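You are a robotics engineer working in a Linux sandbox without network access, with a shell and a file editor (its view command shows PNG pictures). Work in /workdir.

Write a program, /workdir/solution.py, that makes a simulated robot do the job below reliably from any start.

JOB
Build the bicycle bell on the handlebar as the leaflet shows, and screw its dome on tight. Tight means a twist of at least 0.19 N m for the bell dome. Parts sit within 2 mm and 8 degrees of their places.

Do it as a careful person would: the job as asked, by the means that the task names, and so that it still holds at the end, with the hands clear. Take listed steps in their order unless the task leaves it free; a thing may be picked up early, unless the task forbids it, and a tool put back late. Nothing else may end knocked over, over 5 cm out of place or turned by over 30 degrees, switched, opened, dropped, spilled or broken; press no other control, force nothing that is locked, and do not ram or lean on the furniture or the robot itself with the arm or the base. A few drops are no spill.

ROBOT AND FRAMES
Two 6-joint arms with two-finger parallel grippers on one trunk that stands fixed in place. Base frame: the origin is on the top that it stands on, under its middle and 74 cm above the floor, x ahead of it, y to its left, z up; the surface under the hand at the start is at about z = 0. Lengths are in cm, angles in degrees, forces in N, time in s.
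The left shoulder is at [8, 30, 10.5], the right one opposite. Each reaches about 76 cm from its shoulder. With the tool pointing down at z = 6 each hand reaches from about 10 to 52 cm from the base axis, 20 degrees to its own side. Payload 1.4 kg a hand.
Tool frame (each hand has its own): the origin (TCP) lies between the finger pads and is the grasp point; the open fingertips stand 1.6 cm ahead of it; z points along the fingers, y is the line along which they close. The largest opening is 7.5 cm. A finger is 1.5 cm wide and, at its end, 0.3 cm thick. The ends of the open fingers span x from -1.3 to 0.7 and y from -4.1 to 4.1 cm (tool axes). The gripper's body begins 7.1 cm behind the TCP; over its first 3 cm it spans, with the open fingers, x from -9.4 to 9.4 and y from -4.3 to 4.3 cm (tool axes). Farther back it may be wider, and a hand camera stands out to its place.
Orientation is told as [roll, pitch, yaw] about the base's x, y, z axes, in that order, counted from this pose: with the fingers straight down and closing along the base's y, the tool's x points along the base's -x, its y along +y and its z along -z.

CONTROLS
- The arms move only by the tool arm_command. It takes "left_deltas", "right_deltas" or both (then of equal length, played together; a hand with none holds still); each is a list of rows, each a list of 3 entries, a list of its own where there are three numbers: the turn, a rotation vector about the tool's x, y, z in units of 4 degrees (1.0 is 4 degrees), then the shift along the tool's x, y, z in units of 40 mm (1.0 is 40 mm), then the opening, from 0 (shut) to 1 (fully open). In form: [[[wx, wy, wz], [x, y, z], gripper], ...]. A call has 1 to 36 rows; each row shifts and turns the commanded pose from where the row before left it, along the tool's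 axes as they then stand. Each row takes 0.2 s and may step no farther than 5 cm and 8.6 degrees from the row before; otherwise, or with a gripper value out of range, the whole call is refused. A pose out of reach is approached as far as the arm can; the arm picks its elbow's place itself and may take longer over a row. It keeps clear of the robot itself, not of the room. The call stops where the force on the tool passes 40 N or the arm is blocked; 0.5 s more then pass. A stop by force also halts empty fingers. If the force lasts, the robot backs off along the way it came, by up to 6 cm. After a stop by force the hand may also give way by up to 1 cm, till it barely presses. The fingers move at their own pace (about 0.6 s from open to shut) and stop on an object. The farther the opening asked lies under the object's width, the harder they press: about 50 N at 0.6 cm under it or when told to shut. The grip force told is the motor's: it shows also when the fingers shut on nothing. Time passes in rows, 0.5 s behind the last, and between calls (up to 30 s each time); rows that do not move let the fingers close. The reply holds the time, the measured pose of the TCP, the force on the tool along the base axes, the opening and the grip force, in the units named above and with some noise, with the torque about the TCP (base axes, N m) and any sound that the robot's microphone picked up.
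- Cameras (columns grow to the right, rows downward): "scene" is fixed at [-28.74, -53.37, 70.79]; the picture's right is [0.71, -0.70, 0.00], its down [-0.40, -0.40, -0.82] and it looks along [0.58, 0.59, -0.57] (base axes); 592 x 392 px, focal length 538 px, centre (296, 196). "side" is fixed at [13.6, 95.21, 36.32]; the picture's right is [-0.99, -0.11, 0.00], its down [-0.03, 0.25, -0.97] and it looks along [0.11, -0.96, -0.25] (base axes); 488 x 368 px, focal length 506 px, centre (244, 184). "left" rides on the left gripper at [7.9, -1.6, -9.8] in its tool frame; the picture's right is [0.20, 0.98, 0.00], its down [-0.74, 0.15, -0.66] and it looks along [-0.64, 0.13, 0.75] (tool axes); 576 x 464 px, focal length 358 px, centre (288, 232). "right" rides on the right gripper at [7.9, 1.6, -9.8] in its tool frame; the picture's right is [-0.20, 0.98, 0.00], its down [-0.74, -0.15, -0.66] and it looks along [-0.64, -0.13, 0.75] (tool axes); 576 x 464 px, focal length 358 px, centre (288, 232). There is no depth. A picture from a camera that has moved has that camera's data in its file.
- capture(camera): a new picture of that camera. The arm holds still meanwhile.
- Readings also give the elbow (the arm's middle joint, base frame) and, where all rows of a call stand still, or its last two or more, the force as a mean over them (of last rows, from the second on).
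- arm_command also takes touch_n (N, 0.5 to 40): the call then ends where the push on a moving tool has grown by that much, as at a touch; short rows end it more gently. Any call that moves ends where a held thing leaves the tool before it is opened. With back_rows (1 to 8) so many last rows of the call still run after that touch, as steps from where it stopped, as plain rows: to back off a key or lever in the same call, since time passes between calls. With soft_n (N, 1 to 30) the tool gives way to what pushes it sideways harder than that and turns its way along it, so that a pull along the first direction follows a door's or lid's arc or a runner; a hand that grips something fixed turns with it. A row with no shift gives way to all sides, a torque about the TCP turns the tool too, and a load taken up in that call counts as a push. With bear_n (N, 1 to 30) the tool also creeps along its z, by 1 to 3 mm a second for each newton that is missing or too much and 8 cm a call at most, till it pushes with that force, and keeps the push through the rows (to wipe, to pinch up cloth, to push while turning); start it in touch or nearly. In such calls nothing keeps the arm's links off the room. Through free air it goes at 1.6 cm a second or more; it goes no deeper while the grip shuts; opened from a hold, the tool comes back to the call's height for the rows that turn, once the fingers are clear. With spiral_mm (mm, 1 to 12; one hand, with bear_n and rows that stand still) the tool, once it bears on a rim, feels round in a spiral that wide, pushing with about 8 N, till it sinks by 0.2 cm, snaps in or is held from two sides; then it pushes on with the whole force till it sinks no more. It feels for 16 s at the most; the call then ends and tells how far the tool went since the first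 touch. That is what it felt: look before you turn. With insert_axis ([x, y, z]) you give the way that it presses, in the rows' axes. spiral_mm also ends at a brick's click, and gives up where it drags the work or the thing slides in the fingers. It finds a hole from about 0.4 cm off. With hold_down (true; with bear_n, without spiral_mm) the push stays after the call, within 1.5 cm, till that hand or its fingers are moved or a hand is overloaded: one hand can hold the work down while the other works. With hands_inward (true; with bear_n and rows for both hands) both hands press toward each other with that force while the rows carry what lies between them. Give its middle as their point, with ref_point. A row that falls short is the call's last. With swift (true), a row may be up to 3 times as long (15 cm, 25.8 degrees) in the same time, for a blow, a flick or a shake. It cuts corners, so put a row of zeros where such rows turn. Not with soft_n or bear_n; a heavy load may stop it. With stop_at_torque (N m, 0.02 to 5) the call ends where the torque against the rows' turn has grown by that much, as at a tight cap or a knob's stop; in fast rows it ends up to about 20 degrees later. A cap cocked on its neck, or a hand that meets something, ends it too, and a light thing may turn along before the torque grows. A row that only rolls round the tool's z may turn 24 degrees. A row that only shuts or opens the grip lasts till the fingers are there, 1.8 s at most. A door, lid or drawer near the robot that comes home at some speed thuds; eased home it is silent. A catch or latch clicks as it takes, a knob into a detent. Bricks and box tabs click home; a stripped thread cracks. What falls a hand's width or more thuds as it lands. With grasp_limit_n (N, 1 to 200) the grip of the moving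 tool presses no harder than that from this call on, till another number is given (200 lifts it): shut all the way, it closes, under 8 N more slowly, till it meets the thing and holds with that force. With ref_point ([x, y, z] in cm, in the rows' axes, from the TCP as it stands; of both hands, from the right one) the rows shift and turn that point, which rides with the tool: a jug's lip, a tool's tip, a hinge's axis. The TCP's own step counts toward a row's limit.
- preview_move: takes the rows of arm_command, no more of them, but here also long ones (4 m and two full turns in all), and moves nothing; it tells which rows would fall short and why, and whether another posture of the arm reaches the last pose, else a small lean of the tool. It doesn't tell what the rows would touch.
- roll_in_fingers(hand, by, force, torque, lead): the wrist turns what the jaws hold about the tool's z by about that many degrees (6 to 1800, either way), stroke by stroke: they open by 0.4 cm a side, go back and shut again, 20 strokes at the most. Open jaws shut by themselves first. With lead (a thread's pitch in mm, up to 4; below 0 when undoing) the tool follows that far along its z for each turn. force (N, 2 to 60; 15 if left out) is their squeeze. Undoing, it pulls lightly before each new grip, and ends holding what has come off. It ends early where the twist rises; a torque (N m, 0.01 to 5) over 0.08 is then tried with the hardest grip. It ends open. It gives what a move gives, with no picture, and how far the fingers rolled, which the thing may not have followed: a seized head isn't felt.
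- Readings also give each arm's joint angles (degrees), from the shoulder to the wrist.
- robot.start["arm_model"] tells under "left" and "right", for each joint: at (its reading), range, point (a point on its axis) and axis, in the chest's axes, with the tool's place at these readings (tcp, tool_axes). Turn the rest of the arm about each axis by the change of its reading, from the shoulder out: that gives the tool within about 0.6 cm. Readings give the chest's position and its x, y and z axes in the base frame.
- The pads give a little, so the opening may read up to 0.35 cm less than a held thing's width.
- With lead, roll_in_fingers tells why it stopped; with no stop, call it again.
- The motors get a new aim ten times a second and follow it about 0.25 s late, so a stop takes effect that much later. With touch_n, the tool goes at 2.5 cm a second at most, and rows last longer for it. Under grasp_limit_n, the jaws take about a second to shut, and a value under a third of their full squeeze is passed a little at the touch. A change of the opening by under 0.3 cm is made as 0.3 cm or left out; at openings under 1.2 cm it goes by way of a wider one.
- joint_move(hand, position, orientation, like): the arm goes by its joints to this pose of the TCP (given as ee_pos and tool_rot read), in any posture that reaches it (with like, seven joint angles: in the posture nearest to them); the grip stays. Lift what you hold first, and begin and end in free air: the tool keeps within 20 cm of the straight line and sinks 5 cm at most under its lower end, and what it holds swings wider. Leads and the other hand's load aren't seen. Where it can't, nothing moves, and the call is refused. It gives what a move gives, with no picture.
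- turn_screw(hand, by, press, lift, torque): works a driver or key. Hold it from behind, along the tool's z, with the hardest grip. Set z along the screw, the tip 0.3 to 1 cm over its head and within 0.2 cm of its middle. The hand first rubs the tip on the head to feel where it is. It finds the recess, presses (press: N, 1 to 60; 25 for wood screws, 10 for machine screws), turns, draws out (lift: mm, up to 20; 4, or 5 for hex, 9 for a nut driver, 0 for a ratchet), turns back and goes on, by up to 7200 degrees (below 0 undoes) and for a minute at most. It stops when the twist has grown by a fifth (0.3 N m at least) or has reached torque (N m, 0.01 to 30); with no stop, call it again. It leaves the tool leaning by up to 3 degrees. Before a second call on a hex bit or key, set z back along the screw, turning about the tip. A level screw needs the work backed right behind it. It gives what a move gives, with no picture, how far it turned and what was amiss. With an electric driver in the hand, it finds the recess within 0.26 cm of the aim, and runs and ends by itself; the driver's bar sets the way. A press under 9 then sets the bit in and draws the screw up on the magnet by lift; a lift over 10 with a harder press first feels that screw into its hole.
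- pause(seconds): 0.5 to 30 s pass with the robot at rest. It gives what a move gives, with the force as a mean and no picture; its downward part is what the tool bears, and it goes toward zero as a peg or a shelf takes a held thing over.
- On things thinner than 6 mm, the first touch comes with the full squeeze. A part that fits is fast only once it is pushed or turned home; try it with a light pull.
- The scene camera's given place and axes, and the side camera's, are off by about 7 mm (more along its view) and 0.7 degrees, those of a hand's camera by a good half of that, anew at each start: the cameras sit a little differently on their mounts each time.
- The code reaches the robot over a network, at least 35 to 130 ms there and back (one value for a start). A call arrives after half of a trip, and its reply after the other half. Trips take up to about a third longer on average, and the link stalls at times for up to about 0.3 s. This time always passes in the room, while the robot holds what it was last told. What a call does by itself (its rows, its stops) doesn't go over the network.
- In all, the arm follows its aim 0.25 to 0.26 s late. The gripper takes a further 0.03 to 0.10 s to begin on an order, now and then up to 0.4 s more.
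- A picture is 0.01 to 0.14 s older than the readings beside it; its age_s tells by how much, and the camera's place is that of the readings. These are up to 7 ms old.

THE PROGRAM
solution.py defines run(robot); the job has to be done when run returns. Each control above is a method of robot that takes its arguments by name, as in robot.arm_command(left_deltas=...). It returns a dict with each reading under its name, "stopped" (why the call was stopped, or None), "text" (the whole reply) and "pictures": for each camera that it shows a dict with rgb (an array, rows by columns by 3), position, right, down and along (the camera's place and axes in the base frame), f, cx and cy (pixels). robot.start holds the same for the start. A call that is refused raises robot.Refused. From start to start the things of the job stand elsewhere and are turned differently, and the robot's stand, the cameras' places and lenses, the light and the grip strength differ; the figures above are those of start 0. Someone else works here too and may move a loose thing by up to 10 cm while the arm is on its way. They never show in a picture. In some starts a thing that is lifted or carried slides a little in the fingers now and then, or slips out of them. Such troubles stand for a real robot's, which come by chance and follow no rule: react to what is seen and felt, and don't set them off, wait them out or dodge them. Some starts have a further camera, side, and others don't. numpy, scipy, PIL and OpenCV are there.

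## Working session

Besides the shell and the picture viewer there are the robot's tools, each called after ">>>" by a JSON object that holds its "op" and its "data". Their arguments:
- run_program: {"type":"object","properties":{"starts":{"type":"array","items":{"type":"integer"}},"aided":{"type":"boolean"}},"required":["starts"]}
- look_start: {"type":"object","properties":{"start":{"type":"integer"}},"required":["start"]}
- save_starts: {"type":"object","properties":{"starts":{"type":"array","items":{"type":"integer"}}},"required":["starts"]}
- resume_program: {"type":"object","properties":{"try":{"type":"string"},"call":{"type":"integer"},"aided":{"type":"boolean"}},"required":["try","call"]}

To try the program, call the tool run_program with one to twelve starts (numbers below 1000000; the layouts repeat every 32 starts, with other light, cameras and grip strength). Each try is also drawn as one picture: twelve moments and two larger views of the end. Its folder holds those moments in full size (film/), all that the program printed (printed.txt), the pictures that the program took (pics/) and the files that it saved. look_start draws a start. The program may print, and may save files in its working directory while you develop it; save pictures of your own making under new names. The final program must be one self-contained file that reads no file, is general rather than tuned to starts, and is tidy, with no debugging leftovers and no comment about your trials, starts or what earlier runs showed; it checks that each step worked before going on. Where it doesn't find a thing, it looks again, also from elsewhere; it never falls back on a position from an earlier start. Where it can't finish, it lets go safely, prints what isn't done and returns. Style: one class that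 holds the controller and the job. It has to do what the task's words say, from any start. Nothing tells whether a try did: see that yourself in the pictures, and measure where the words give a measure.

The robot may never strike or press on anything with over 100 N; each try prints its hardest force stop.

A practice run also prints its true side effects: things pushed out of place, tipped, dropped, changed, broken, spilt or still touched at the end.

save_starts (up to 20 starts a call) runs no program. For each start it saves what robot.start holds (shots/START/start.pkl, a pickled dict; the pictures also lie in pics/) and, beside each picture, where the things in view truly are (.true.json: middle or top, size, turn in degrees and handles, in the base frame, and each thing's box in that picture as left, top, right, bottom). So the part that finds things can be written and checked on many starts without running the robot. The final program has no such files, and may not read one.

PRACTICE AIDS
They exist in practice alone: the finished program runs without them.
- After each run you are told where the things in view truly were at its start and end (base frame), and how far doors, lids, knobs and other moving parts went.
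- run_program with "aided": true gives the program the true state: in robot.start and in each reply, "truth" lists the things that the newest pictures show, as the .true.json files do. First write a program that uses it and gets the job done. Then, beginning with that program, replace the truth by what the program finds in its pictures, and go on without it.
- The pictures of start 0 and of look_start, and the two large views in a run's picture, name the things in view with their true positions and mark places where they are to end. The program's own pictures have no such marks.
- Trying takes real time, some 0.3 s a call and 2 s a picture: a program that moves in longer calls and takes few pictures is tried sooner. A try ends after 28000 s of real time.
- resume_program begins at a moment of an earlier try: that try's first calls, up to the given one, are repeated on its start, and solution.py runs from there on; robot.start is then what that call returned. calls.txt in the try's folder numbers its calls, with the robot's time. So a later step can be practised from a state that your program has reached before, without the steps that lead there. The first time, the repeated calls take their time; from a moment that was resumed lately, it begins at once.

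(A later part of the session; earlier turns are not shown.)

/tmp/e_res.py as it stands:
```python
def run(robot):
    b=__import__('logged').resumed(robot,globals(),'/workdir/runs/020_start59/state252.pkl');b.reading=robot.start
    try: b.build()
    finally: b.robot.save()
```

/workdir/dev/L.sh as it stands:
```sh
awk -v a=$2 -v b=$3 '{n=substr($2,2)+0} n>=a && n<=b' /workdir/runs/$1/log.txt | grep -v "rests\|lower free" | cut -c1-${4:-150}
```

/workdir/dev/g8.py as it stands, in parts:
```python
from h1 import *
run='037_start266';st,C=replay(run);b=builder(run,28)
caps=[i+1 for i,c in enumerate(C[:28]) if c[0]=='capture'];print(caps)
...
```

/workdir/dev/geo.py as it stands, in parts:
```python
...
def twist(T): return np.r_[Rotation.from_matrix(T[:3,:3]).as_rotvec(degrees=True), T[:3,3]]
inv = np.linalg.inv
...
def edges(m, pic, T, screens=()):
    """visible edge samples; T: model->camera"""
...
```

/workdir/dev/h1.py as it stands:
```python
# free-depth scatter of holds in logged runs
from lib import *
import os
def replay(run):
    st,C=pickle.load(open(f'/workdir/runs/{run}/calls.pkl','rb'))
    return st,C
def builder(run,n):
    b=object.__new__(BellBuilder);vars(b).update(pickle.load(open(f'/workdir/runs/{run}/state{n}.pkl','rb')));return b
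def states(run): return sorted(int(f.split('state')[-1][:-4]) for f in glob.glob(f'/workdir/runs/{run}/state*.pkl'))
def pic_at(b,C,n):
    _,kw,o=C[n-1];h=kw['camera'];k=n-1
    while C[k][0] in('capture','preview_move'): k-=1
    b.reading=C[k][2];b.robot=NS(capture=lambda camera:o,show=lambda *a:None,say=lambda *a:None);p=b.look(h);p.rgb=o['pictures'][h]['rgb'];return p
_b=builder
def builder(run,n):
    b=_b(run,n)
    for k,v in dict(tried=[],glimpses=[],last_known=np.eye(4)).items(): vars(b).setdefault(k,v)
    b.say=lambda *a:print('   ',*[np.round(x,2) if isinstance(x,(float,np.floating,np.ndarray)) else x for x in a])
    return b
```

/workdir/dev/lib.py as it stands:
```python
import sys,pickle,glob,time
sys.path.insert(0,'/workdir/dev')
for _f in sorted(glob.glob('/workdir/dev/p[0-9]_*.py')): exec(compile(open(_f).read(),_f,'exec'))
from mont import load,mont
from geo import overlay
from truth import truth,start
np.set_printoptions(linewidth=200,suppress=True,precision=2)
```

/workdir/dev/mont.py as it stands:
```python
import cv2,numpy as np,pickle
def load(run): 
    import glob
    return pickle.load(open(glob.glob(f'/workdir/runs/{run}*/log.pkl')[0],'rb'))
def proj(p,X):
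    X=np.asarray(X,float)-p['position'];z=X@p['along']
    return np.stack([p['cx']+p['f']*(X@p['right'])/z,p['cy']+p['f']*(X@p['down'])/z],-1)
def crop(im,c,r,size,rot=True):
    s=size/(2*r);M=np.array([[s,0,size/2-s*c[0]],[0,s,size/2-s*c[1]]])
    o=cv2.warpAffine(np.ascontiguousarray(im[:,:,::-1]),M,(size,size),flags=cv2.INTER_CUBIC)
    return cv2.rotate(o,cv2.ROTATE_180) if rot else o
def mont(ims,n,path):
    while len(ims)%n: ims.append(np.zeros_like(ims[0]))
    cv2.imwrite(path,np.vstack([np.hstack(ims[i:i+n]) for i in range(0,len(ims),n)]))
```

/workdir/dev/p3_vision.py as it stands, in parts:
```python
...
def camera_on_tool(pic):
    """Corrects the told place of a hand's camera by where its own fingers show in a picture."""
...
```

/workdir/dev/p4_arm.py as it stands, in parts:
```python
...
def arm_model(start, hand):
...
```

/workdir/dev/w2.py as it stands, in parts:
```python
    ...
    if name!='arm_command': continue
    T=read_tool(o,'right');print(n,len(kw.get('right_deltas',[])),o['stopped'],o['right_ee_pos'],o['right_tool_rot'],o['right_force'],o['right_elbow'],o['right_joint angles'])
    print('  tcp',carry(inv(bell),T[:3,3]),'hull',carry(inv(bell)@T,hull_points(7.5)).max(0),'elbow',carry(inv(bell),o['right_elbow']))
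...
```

View /tmp/a.png

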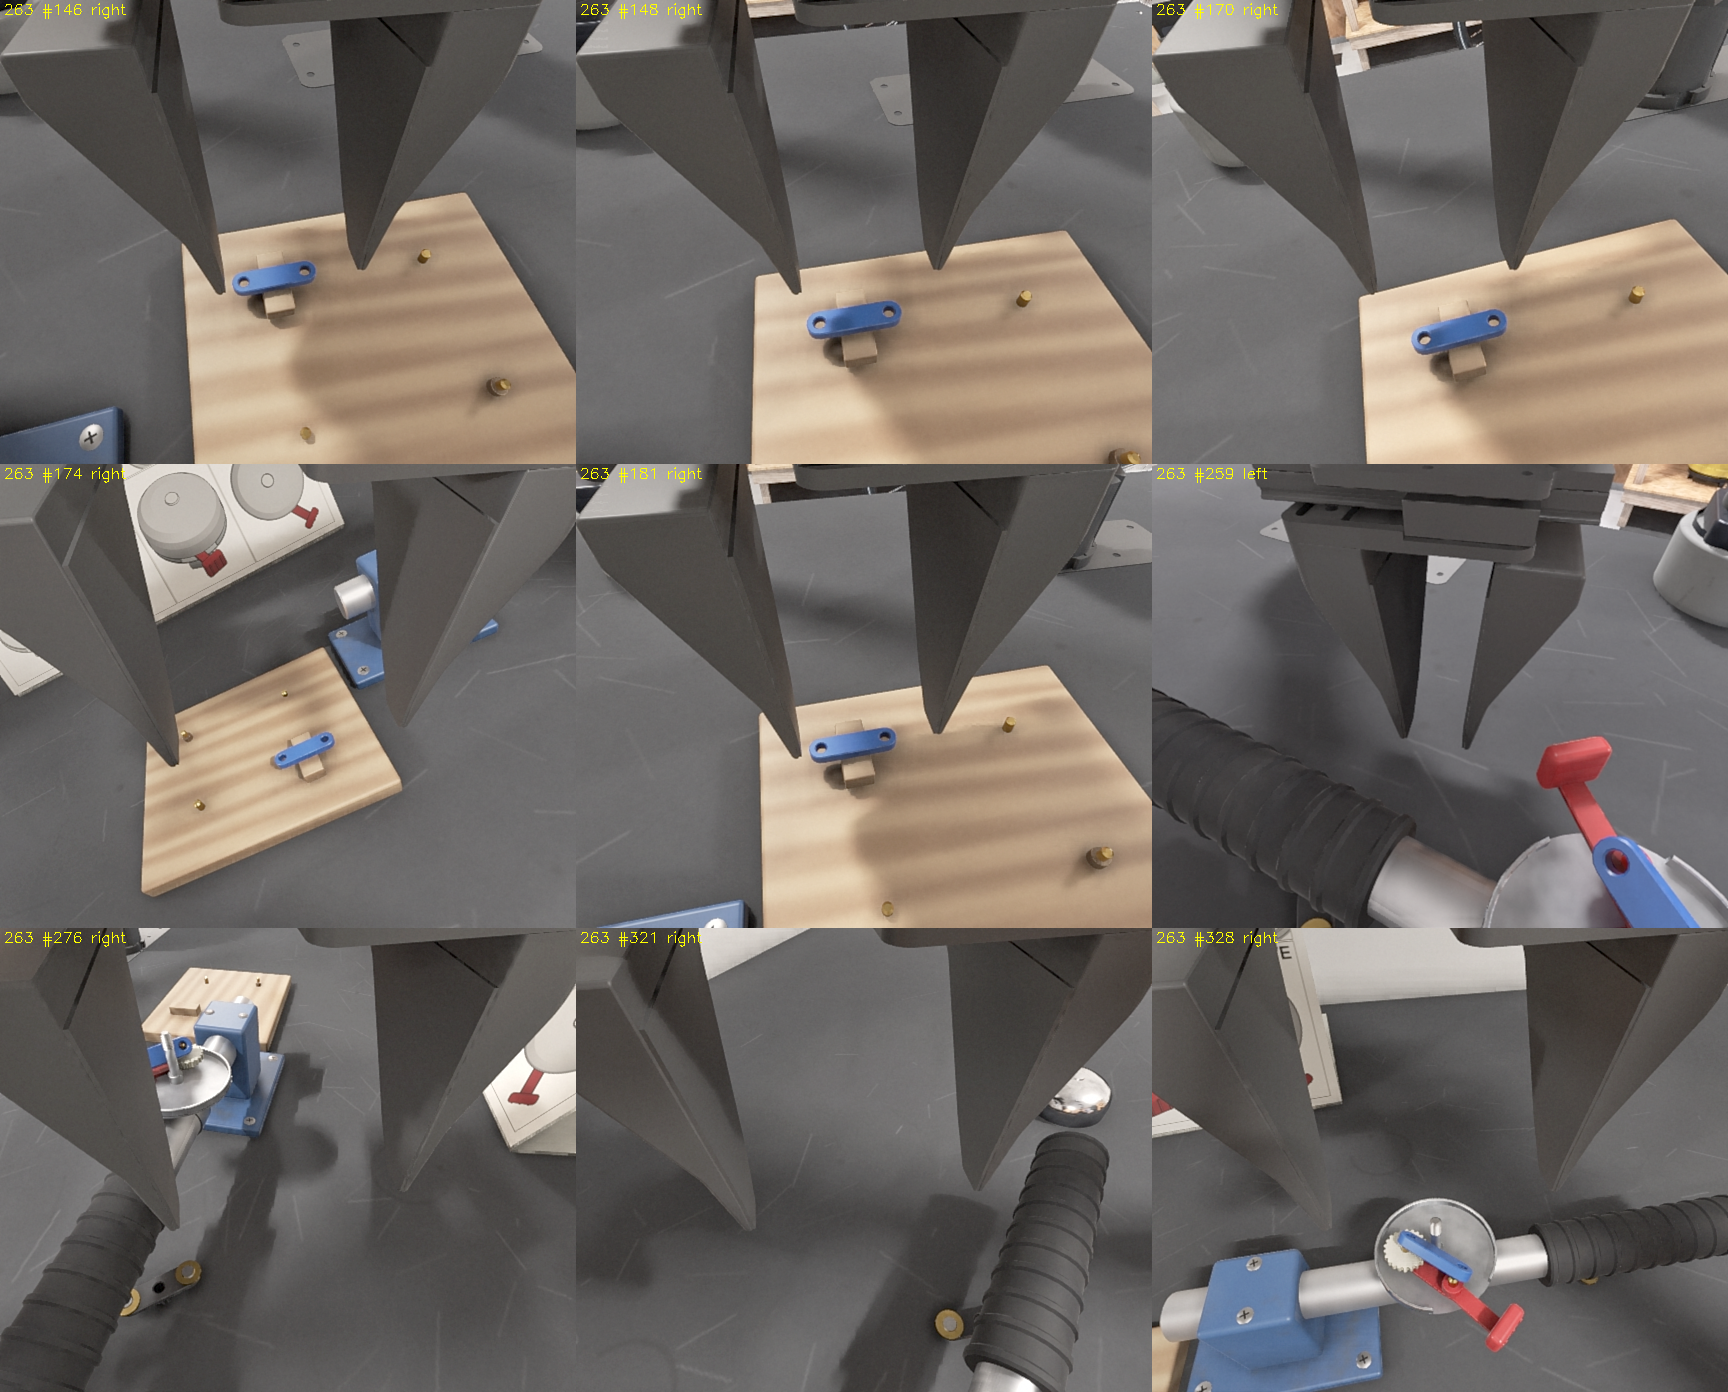

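```bash
cd /workdir/dev; cat res.sh; cat e_res.py; sh L.sh 037_start265 215 410 150 | grep -E "plan|TROUBLE|touch|bears|spotted"; cat > g10.py <<'EOF'
from h1 import *
st,C=replay('037_start263');print(arm_model(st,'right').limits.T)
for n in (147,149,160,168,169): print(n,C[n-1][2]['right_joint angles'],C[n-1][2]['right_elbow'],C[n-1][2]['left_ee_pos'])
print(C[148][2]['text'])
EOF
./py g10.py
```

```text
# sh res.sh 020_start59 252 -> build a resuming solution, print the call to resume from
sed "s/RUN/$1/;s/NUM/$2/" e_res.py > /tmp/e_res.py; python build.py /tmp/e_res.py; head -$2 ../runs/$1/calls.txt | grep -v capture | tail -1
def run(robot):
    b=__import__('logged').resumed(robot,globals(),'/workdir/runs/RUN/stateNUM.pkl');b.reading=robot.start
    try: b.build()
    finally: b.robot.save()
 357.9 #231 lower bears [-0.77  0.55  0.11 -0.08  0.03  0.  ] 0.48 4.3
 362.9 #237 plan striker left stop 29 total 4.62 efforts 1.84 0.82 pick [  8.64  29.16 -32.24  14.36  25.77   2.29] put [ 23.51  23.51 -87.75  28.    
 390.7 #240 spotted striker 0.87 0.9 [-5.31  4.63 92.88 13.9  24.53  0.32]
 390.7 #240 plan striker left stop 21 total 3.01 efforts 1.37 0.27 pick [  -3.55   -6.51 -111.89   13.94   23.24    2.69] put [   0.     -0.   -175.  
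 410.8 #242 no touch
 427.3 #245 TROUBLE the hand does not get to the striker
 438.5 #249 spotted striker 0.79 1.0 [ -5.32  -4.51 -86.42  14.19  24.88  -0.09]
 449.7 #254 plan striker left stop 21 total 3.39 efforts 1.28 0.75 pick [-5.35  4.07 68.41 14.31 23.62  2.68] put [  -0.      0.   -175.     18.76   -
 500.0 #264 lower bears [ 0.37  0.21 -0.05 -0.07  0.2  -0.04] 0.44 5.6
 501.0 #265 touch [ 1.   -2.    0.21] -0.04 drift [-0.   -0.   -0.04 -0.23 -0.25  0.04]
 516.8 #279 lower bears [-0.25 -0.77  1.52 -0.36  0.39 -3.28] 2.18 0.0
 517.8 #280 TROUBLE a finger has come down on something by the striker
 524.5 #284 spotted striker 0.7 1.0 [ -4.37  -4.82 -84.79  14.28  25.04  -0.27]
 533.7 #289 plan striker left stop 21 total 4.31 efforts 2.68 0.27 pick [  -3.44   -6.03 -109.76   14.29   23.52    2.69] put [   0.     -0.   -175.  
 558.3 #292 plan striker left stop 29 total 7.65 efforts 4.86 0.82 pick [ 16.64  18.52 -84.64  13.98  22.84   2.62] put [ 23.51  23.51 -87.75  28.    
 597.5 #308 lower bears [ 0.03  0.01 -0.36 -0.07 -0.15 -0.34] 2.18 -0.3
 598.5 #309 touch [ 0.   -1.    0.25] -0.34 drift [ 0.01  0.    0.16 -0.03 -0.12 -0.32]
 613.8 #323 lower bears [-7.29  1.41 -0.92  0.04  0.27 -0.98] 2.0 0.2
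 614.8 #324 TROUBLE a finger has come down on something by the striker
 624.2 #328 spotted striker 0.8 1.0 [ -6.71  -3.87 -85.38  13.99  24.85   0.08]
 632.1 #333 plan striker left stop 15 total 3.26 efforts 1.7 0.2 pick [  0.76   4.19 -85.64  14.19  23.37   2.71] put [-2.62  9.77 29.92 19.06 -7.6   
 676.9 #351 lower bears [-0.01  0.13  0.39 -0.13 -0.02  0.23] 1.99 3.9
 677.9 #352 touch [ 0.5  -1.    0.14] 0.23 drift [ 0.03  0.01 -0.2  -0.21  0.15 -0.3 ]
 692.9 #366 lower bears [-0.49 -0.24  1.07 -0.03 -0.04 -2.63] 2.18 -0.4
 693.9 #367 TROUBLE a finger has come down on something by the striker
 702.7 #371 spotted striker 0.64 1.0 [ -6.34  -3.96 -84.08  14.11  24.76   0.12]
 713.8 #376 plan striker left stop 15 total 2.86 efforts 1.31 0.2 pick [  1.01   4.17 -84.32  14.07  26.32   2.36] put [-2.62  9.77 29.92 16.43 -9.12 
 737.7 #379 plan striker left stop 2 total 4.35 efforts 2.4 0.6 pick [  7.9   12.09 -85.49  13.86  24.53   2.35] put [ 0.   20.    0.   13.5  -7.    2
 775.0 #388 lower bears [ 0.    0.28 -0.25 -0.03  0.14  0.2 ] 0.27 4.6
 776.0 #389 touch [ 3.    0.5  -0.65] 0.2 drift [-0.    0.   -0.13 -0.14  0.03 -0.32]
 793.0 #403 lower bears [-0.4   0.3   0.32 -0.46  0.34 -3.08] 2.19 -0.7
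 794.0 #404 TROUBLE a finger has come down on something by the striker
 800.0 #408 spotted striker 0.82 0.85 [-2.6   6.12 93.96 13.87 24.61  0.2 ]
[[-148.  -88.    2.  -88.    2. -118.]
 [ 173.  118.  175.   88.  178.  118.]]
147 [73.8, 47.0, 0.0, 51.4, 80.4, 88.8, -99.3] [11.89, -9.52, 28.51] [23.34, 34.29, 14.16]
149 [73.0, 50.5, 0.0, 43.5, 87.7, 87.7, -100.9] [12.5, -8.61, 27.3] [23.34, 34.29, 14.16]
160 [72.9, 50.7, 0.0, 49.8, 83.4, 87.1, -102.1] [12.62, -8.5, 27.18] [23.33, 34.29, 14.16]
168 [74.7, 44.0, 0.0, 55.6, 87.6, 87.1, -101.4] [11.39, -10.4, 29.48] [23.33, 34.29, 14.16]
169 [74.2, 45.9, 0.0, 53.3, 87.8, 87.1, -101.8] [11.7, -9.8, 28.89] [23.33, 34.29, 14.16]
time_s: 221.0
left_ee_pos: [23.34, 34.29, 14.16]
left_tool_rot: [-1.1, -1.6, 13.9]
left_force: [0.8, -1.0, 0.6]
left_wrist_torque: [0.0, 0.0, -0.02]
left_gripper_width: 3.24
left_finger_force: 0.1
left_joint angles: [-14.8, -12.1, 0.0, 111.4, 79.2, 88.8, -0.9]
left_elbow: [2.58, 29.1, 36.31]
right_ee_pos: [23.33, 14.21, 7.38]
right_tool_rot: [1.2, -2.5, 173.9]
right_force: [-1.1, -4.4, -1.9]
right_wrist_torque: [0.02, -0.02, -0.02]
right_gripper_width: 4.51
right_finger_force: 0.1
right_joint angles: [73.0, 50.5, 0.0, 43.5, 87.7, 87.7, -100.9]
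right_elbow: [12.5, -8.61, 27.3]
right hand out of reach, approached as far as the arm can: row 2 (row 2: joint 4 at its end (1 is at the shoulder); short by 0.5 cm and 5.0 degrees)
right joints allow a turn about the tool's z of: [0.0, -10.0]
chest position: [0.02, -0.0, 10.48]
chest axes: [[1.0, 0.0, 0.0], [0.0, 1.0, 0.0], [0.0, 0.0, 1.0]]
```

```bash
cd /workdir/dev; cat > g11.py <<'EOF'
from h1 import *
from geo import overlay
from mont import mont
ims=[]
for run,ns in (('037_start263',(18,26,276)),('037_start266',(18,22,296))):
  st,C=replay(run);b=builder(run,28)
  for n in ns:
    m=b.arms['right'].mount.copy();m0=arm_model(st,'right').mount
    p=pic_at(b,C,n);e=edges(p.fingers,p.tool,NS(**{**vars(p),'screens':[]}),stride=2)
    b.arms['right'].mount=m0;p=pic_at(b,C,n);M,match=camera_on_tool(p);b.arms['right'].mount=m
    print(run,n,round(p.f),round(match,2),twist(inv(m0)@M).round(2))
    im=((p.rgb/255.)**.7*255).astype(np.uint8)[...,::-1].copy()
    for x,y in e.pixels: im[int(round(y)),int(round(x))]=(0,255,0)
    ims.append(cv2.resize(im[::-1,::-1],(640,516)))
cv2.imwrite('/tmp/a.png',np.vstack([np.hstack(ims[:3]),np.hstack(ims[3:])]))
EOF
./py g11.py; grep -E "touch|TRUE" ../runs/037_start263/log.txt | awk '{n=substr($2,2)+0} n>=189 && n<260' | cut -c1-150
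```

```text
037_start263 18 358 0.85 [-0.56  0.26 -0.18  0.04 -0.22  1.33]
037_start263 26 358 0.46 [-0.14 -0.23 -0.67  0.07 -0.04  1.03]
037_start263 276 358 0.63 [-1.12  0.21 -0.07  0.07 -0.27  1.31]
037_start266 18 358 0.87 [-0.5   0.3  -0.05  0.41  0.   -0.98]
037_start266 22 358 0.38 [ 0.05  0.3   0.02  0.19  0.11 -0.22]
037_start266 296 358 0.63 [-0.42  0.25 -0.1   0.42  0.06 -1.04]
 295.2 #197 touch [-1.5   0.   -1.17] -0.68 drift [ 0.    0.    0.    0.    0.   -0.87]
 306.8 #207 touch [1.5  1.5  0.03] 0.52 drift [ 0.    0.    0.    0.    0.   -0.87]
 318.9 #217 touch [-2.5  -2.5  -1.17] -0.41 drift [ 0.    0.    0.    0.    0.   -0.87]
 321.8 #218 no touch
 323.3 #220 true TRUE dz 0.69 free 0.26 tilt 0
 337.6 #230 hold bridge [0.67 0.69] [ 0.11  0.3  -0.64 -0.01 -0.03 -0.  ] TRUE dz 0.29 free 0.30 tilt 6
 339.8 #233 hold bridge [0.69 0.71] [ 0.1   0.24  0.1   0.   -0.01 -0.  ] TRUE dz 0.30 free 0.31 tilt 5
 344.9 #239 hold bridge [0.67 0.69] [ 0.09  0.19  0.08  0.   -0.01 -0.  ] TRUE dz 0.30 free 0.26 tilt 4
 348.8 #244 hold bridge [0.66 0.68] [ 0.1   0.02  0.   -0.   -0.01 -0.  ] TRUE dz 0.27 free 0.21 tilt 4
 361.8 #251 hold bridge [0.71 0.73] [ 0.11 -0.23 -0.04  0.    0.01 -0.  ] TRUE dz 0.30 free 0.19 tilt 4
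```

View /tmp/a.png

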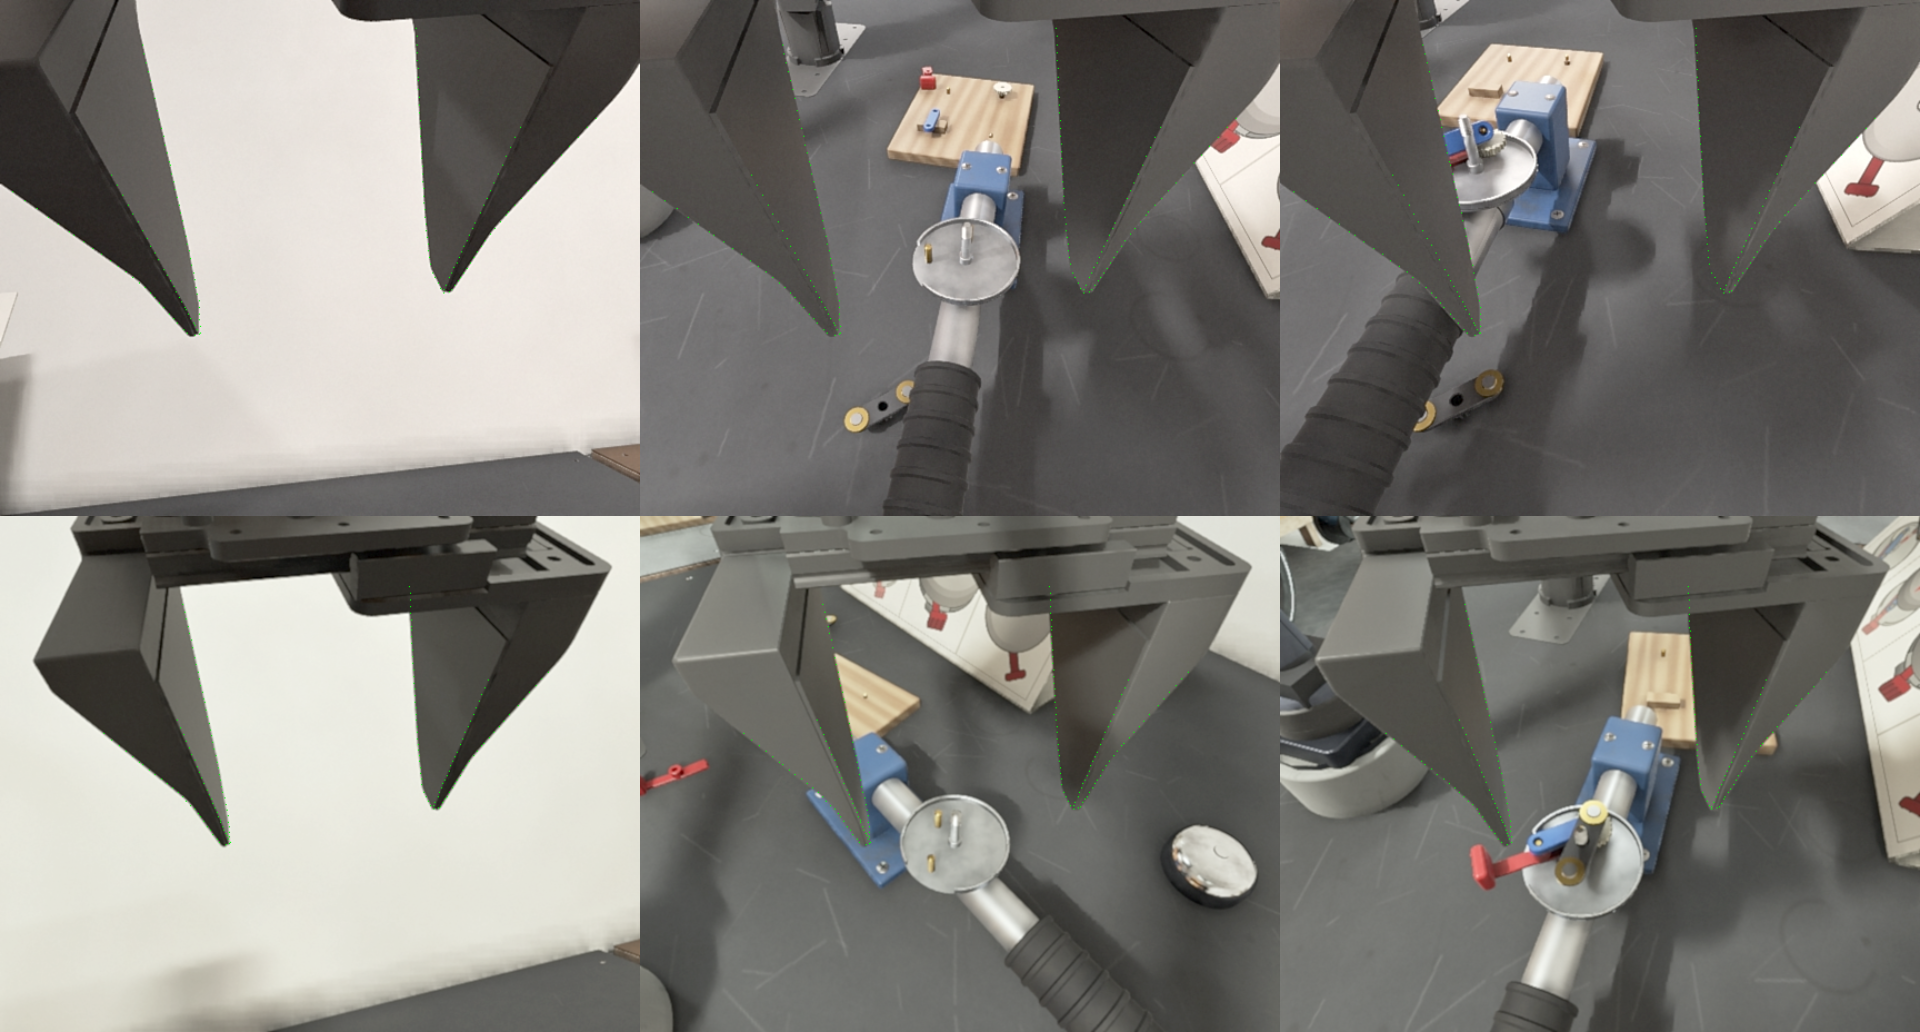

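```bash
cd /workdir/dev; wc -l p*_*.py; cat p1_geometry.py p2_shapes.py
```

```text
   139 p1_geometry.py
   122 p2_shapes.py
   237 p3_vision.py
   181 p4_arm.py
  1178 p5_job.py
  1857 total
"""Builds the bicycle bell: lever, gear, bridge and striker go on their pins, then the dome is screwed on.

Lengths are in cm, angles in degrees, poses are 4x4 matrices in the base frame unless told otherwise.
Things are found and measured by fitting the edges of simple solid models to the hand cameras' pictures.
"""
from itertools import product, takewhile
from types import SimpleNamespace as NS

import cv2
import numpy as np
from numpy.linalg import inv, norm
from scipy.optimize import least_squares
from scipy.spatial.transform import Rotation

# ---------------------------------------------------------------------------------------------- poses

X, Y, Z = np.eye(3)


def unit(v):
    return v / np.maximum(norm(v, axis=-1, keepdims=True), 1e-12)


def pose(turn=(0, 0, 0), shift=(0, 0, 0)):
    """The pose with this rotation vector and shift; both may be stacked."""
    turn, shift = np.broadcast_arrays(np.array(turn, float), np.array(shift, float))
    T = np.zeros(turn.shape[:-1] + (4, 4))
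    T[..., :3, :3] = Rotation.from_rotvec(turn.reshape(-1, 3), degrees=True).as_matrix().reshape(turn.shape + (3,))
    T[..., :3, 3] = shift
    T[..., 3, 3] = 1
    return T


def twist(T):
    """The rotation vector and the shift of a pose, as six numbers."""
    turn = Rotation.from_matrix(T[..., :3, :3].reshape(-1, 3, 3)).as_rotvec(degrees=True)
    return np.concatenate([turn.reshape(T.shape[:-2] + (3,)), T[..., :3, 3]], -1)


def nudged(T, step):
    """T turned about its own origin and shifted, both along the outer axes."""
    out = pose(step[..., :3]) @ T
    out[..., :3, 3] = T[..., :3, 3] + step[..., 3:]
    return out


def gap(goal, T):
    """The step that nudges T to the goal."""
    return np.concatenate([twist(goal @ inv(T))[..., :3], goal[..., :3, 3] - T[..., :3, 3]], -1)


def shifted(T, shift):
    return pose(shift=shift) @ T


def carry(T, points):
    points = np.asarray(points, float)
    moved = points @ np.swapaxes(T[..., :3, :3], -1, -2)
    return moved + (T[..., None, :3, 3] if points.ndim > 1 else T[..., :3, 3])


def angle(a, b):
    return np.degrees(np.arccos(np.clip((unit(a) * unit(b)).sum(-1), -1, 1)))


def heading(v):
    return np.degrees(np.arctan2(v[..., 1], v[..., 0]))


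def wrap(degrees):
    return (degrees + 180) % 360 - 180


# --------------------------------------------------------------------------------------------- shapes

def arc(radius, start=0, end=360, count=20, at=(0, 0)):
    a = np.radians(np.linspace(start, end, count, endpoint=end - start < 360))
    return np.c_[np.cos(a), np.sin(a)] * radius + at


def oblong(x, y, corner=0., at=(0, 0)):
    """A rectangle of these half sizes with rounded corners."""
    return np.concatenate([arc(max(corner, 1e-3), 90 * i, 90 * i + 90, 5 if corner > .2 else 2,
                               (sx * (x - corner + 1e-3), sy * (y - corner + 1e-3)))
                           for i, (sx, sy) in enumerate([(1, 1), (-1, 1), (-1, -1), (1, -1)])]) + at


def loft(layers, paint, T=np.eye(4), kind='solid', trust=1., step=.07):
    """A body through outlines at rising heights, with points strewn along its edges.

    A 'solid' is convex, hides what is behind it and is in the way; a 'hole', a 'trim' and a 'mirror' only show edges.
    """
    V = carry(T, [np.c_[outline, np.full(len(outline), z)] for outline, z in layers])
    W = np.roll(V, -1, 1)
    sides = unit(np.cross(W[1:] - V[:-1], V[1:] - W[:-1])) * (-1 if kind == 'hole' else 1)
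    caps = np.array([-T[:3, 2], T[:3, 2]])
    faces = np.concatenate([np.broadcast_to(caps[0], V[:1].shape), sides, np.broadcast_to(caps[1], V[:1].shape)])

    def flat(*arrays):
        return np.concatenate([a.reshape(-1, 3) for a in arrays])

    starts, spans = flat(V, V[:-1]), flat(W - V, V[1:] - V[:-1])
    counts = np.ceil(norm(spans, axis=1) / step - .1).astype(int)
    edge = np.repeat(np.arange(len(counts)), counts)
    share = np.concatenate([(np.arange(n) + .5) / n for n in counts if n])
    normals = flat(sides, caps)
    solid = NS(corners=flat(V), normals=normals, offsets=(normals * flat(V[:-1], V[[0, -1], 0])).sum(1))
    return NS(solids=[solid] * (kind == 'solid'), corners=flat(V),
              points=starts[edge] + spans[edge] * share[:, None], runs=spans[edge] / counts[edge, None],
              face_a=flat(faces[:-1], np.roll(sides, 1, 1))[edge], face_b=flat(faces[1:], sides)[edge],
              paint=np.full(len(edge), PAINTS.index(paint)), trust=np.full(len(edge), trust),
              hole=np.full(len(edge), kind == 'hole'), mirror=np.full(len(edge), kind == 'mirror'))


def prism(outline, low, high, paint, **options):
    return loft([(outline, low), (outline, high)], paint, **options)


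def lathe(profile, paint, at=(0, 0), **options):
    return loft([(arc(r, count=36 if profile[0][0] > .9 else 16, at=at), z) for r, z in profile], paint, **options)


def disc(radius, low, high, paint, at=(0, 0), **options):
    return lathe([(radius, low), (radius, high)], paint, at, **options)


def bore(radius, low, high, at=(0, 0), **options):
    return disc(radius, low, high, 'plain', at, kind='hole', **options)


def shape(*bodies):
    whole = NS(solids=[solid for b in bodies for solid in b.solids])
    for key in ('corners', 'points', 'runs', 'face_a', 'face_b', 'paint', 'trust', 'hole', 'mirror'):
        setattr(whole, key, np.concatenate([getattr(b, key) for b in bodies]))
    whole.crease = (whole.face_a * whole.face_b).sum(1) < .6
    return whole


PAINTS = ['plain', 'red', 'blue', 'brass', 'wood', 'ivory', 'bright']

TABLE_TO_FLOOR = 7.3  # height of the bell base's floor over the table
LEVER_PIN, GEAR_PIN, PIN_TOP, POST_TOP = np.array([-1.905, -.405]), np.array([0, 1.36]), 1.23, 2.7
PIN_LINE = heading(GEAR_PIN - LEVER_PIN)
STANDS = {'gear': (4, 3, 1.6), 'bridge': (3.5, 2.8, 2.)}  # where these parts are served, from the board's middle
BOARD_TOP = 1.2
DOME_RADIUS = 2.88
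LEAFLET_LEAN = 28
BENCH = 36, 54  # how far the hands may go from the bell: across the handlebar, where a wall stands, and along it


def bell_shape():
    """The bell's base on its handlebar and bracket; the origin is the middle of its floor, y points to the bracket."""
    bracket, along_bar = pose(shift=[0, 8.55, 0]), pose([-90, 0, 0], [0, 0, -2.23])
    rim = np.r_[arc(2.81, -134, 166, 40), arc(2.69, 166, -134, 40)]
    return shape(
        disc(2.81, -.1, 0, 'plain', trust=.5), disc(2.4, -.4, 0, 'plain', trust=0., step=1),
        prism(rim, 0, .33, 'plain', kind='trim', step=.15),
        *[lathe([(.18, 0), (.18, PIN_TOP - .07), (.11, PIN_TOP)], 'brass', at, trust=2.)
          for at in (LEVER_PIN, GEAR_PIN)],
        disc(.36, 0, .4, 'plain'), lathe([(.23, .4), (.23, POST_TOP - .08), (.15, POST_TOP)], 'plain', trust=2.),
        prism(oblong(3, 5), -TABLE_TO_FLOOR, -6.47, 'blue', T=bracket, trust=.3, step=.25),
        prism(oblong(1.74, 1.83), -6.47, -.64, 'blue', T=bracket, trust=.3, step=.25),
        *[disc(.42, -6.47, -6.45, 'plain', (x, y), T=bracket, kind='trim', step=.2)
          for x, y in product((-2.33, 2.33), (-4.13, 4.13))],
        *[disc(.35, -.64, -.62, 'plain', (x, 0), T=bracket, kind='trim', step=.2) for x in (-1.2, 1.2)],
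        disc(1.11, -6, 12.47, 'plain', T=along_bar, trust=.5, step=.25),
        disc(1.7, -18, -6, 'plain', T=along_bar, trust=0., step=9))


def lever_shape():
    """The origin is the bottom of the hub's hole, x points to the thumb pad."""
    bend = pose([0, 0, -4])
    pad = [(oblong(.294 - cut, .838 - cut, .13 - cut, (2.58, 0)), z)
           for cut, z in ((.07, .07), (0, .14), (0, 1.3), (.07, 1.37))]
    return shape(prism(np.array([(-2.16, -.5), (0, -.44), (0, .44), (-2.16, .5)]), 0, .2, 'red'),
                 prism(oblong(1.2, .35, at=(1.2, 0)), 0, .2, 'red', T=bend), loft(pad, 'red', T=bend),
                 disc(.43, 0, .75, 'red'), bore(.213, 0, .75))


def striker_shape():
    weights = [body for x in (-1.52, 1.52) for body in (disc(.625, 1.23, 1.35, 'brass', (x, 0), trust=2.),
                                                        disc(.29, 1.35, 1.44, 'plain', (x, 0)))]
    return shape(prism(oblong(1.985, .58, .58), .96, 1.16, 'plain'), disc(.39, 0, .96, 'plain'),
                 bore(.255, 0, 1.16), *weights)


def dome_shape():
    def profile(count):
        return [(DOME_RADIUS, 0), *(arc(1, 0, 81, count) ** .74 * [DOME_RADIUS, 1.7] + [0, .87])]

    return shape(lathe(profile(4), 'plain', trust=0., step=1), lathe(profile(22), 'plain', kind='mirror', step=.25),
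                 disc(.47, 2.53, 2.62, 'plain', trust=2.), bore(DOME_RADIUS - .14, 0, .87, step=.25))


def board_shape():
    stands = [disc(.55, BOARD_TOP, 1.6, 'plain', at, trust=0., step=1) for at in product((-3.7, 3.7), (-2.9, 2.9))]
    return shape(prism(oblong(7.5, 6.2), 0, BOARD_TOP, 'wood', step=.3), *stands)


def leaflet_shape():
    """Drawn a little too large; the origin is the middle of its front foot, x points away from the reader."""
    top = oblong(1.5, 23.5, at=(26.5 * np.tan(np.radians(LEAFLET_LEAN)), 0))
    return shape(loft([(oblong(11, 23.5, at=(9.65, 0)), 0), (top, 27.5)], 'bright', step=9))


FINGER = np.array([(-7.1, -9.4, 2.4), (-5.8, -6.9, 2.2), (-4.2, -5.41, 1.77), (-2.9, -4.43, 1.3), (-1.6, -3.39, .81),
                   (-.6, -2.55, .56), (.2, -1.87, .48), (1, -1.09, .37), (1.6, -.44, .29)])  # z, far edge, thickness


def finger_shape(opening, T=np.eye(4)):
    """Both fingers and the palm of a tool at T, as they show; they touch a little farther out."""
    bodies = [prism(oblong(4.5, 5, at=(-4.1, 0)), -10, -7.1, 'plain', T=T, trust=0., step=9)]
    for side in (1, -1):
        layers = []
        for z, far, thick in FINGER:
            near, pad = .564 + .013 * (1.6 - z), opening / 2 - .012 + .047 * (1.6 - z)
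            outline = np.array([(far, pad), (near, pad), (near, pad + thick), (far, pad + min(thick, .45))])
            layers.append(((outline * [1, side])[::side], z - .12))
        for pair in zip(layers, layers[1:]):
            body = loft(pair, 'plain', T=T, step=.12)
            lengthwise, at_tip = np.abs(unit(body.runs) @ T[:3, 2]) > .3, carry(inv(T), body.points)[:, 2] > 1.47
            body.trust *= lengthwise & (pair[0][1] > -4.5) | at_tip
            bodies.append(body)
    return shape(*bodies)


SHAPES = {
    'bell': bell_shape(), 'board': board_shape(), 'leaflet': leaflet_shape(), 'lever': lever_shape(),
    'gear': shape(disc(.95, .5, .8, 'ivory'), disc(.39, 0, .5, 'plain', trust=.5), bore(.206, 0, .8, trust=3.)),
    'bridge': shape(prism(oblong(1.76, .46, .46), 0, .42, 'blue'), *[bore(.22, 0, .42, (x, 0)) for x in (-1.3, 1.3)]),
    'striker': striker_shape(), 'dome': dome_shape(),
}

# How a thing is spotted: the paint and the area of its patch, how far from the patch its anchor may be,
# the yaws that look different, the ways it may lie (roll and pitch), and how well its edges have to match.
UPRIGHT = (0, 0)
LOOKS = {
    'bell': NS(paint='blue', area=(12, 200), anchor=(0, 8.55, -4.3), span=3, yaws=360, rests=[UPRIGHT], match=.25),
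    'board': NS(paint='wood', area=(50, 400), anchor=(0, 0, 1.2), span=4, yaws=180, rests=[UPRIGHT], match=.6),
    'lever': NS(paint='red', area=(1, 12), anchor=(.6, 0, .4), span=1, yaws=360,
                rests=[UPRIGHT, (90, -6), (-90, -2), (180, -12)], match=.5),
    'gear': NS(paint='ivory', area=(.6, 5), anchor=(0, 0, .7), span=.5, yaws=1,
               rests=[UPRIGHT, (42, 0), (90, 0), (180, 0)], match=.5),
    'bridge': NS(paint='blue', area=(.8, 7), anchor=(0, 0, .3), span=.7, yaws=180,
                 rests=[UPRIGHT, (90, 0)], match=.6),
    'striker': NS(paint='brass', area=(.02, 3), anchor=(1.52, 0, 1.3), span=.8, yaws=360,
                  rests=[UPRIGHT, (0, 31), (79, 0), (180, 0)], match=.45),
    'dome': NS(paint='ivory', area=(2, 40), anchor=(0, 0, 1.5), span=1.8, yaws=1,
               rests=[UPRIGHT, (180, 0)], match=.3),
}


def lying(name, rest, floor=0.):
    """A thing's pose when it lies in this way on a floor of this height."""
    T = pose(Y * rest[1]) @ pose(X * rest[0])
    return shifted(T, Z * (floor - carry(T, SHAPES[name].corners)[:, 2].min()))


def in_hand(body):
    """A shape as it looks between the fingers, which shade its ivory and fill its mirror."""
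    paint = np.where(body.paint == PAINTS.index('ivory'), 0, body.paint)
    return NS(**{**vars(body), 'paint': paint, 'mirror': np.zeros_like(body.mirror)})
```

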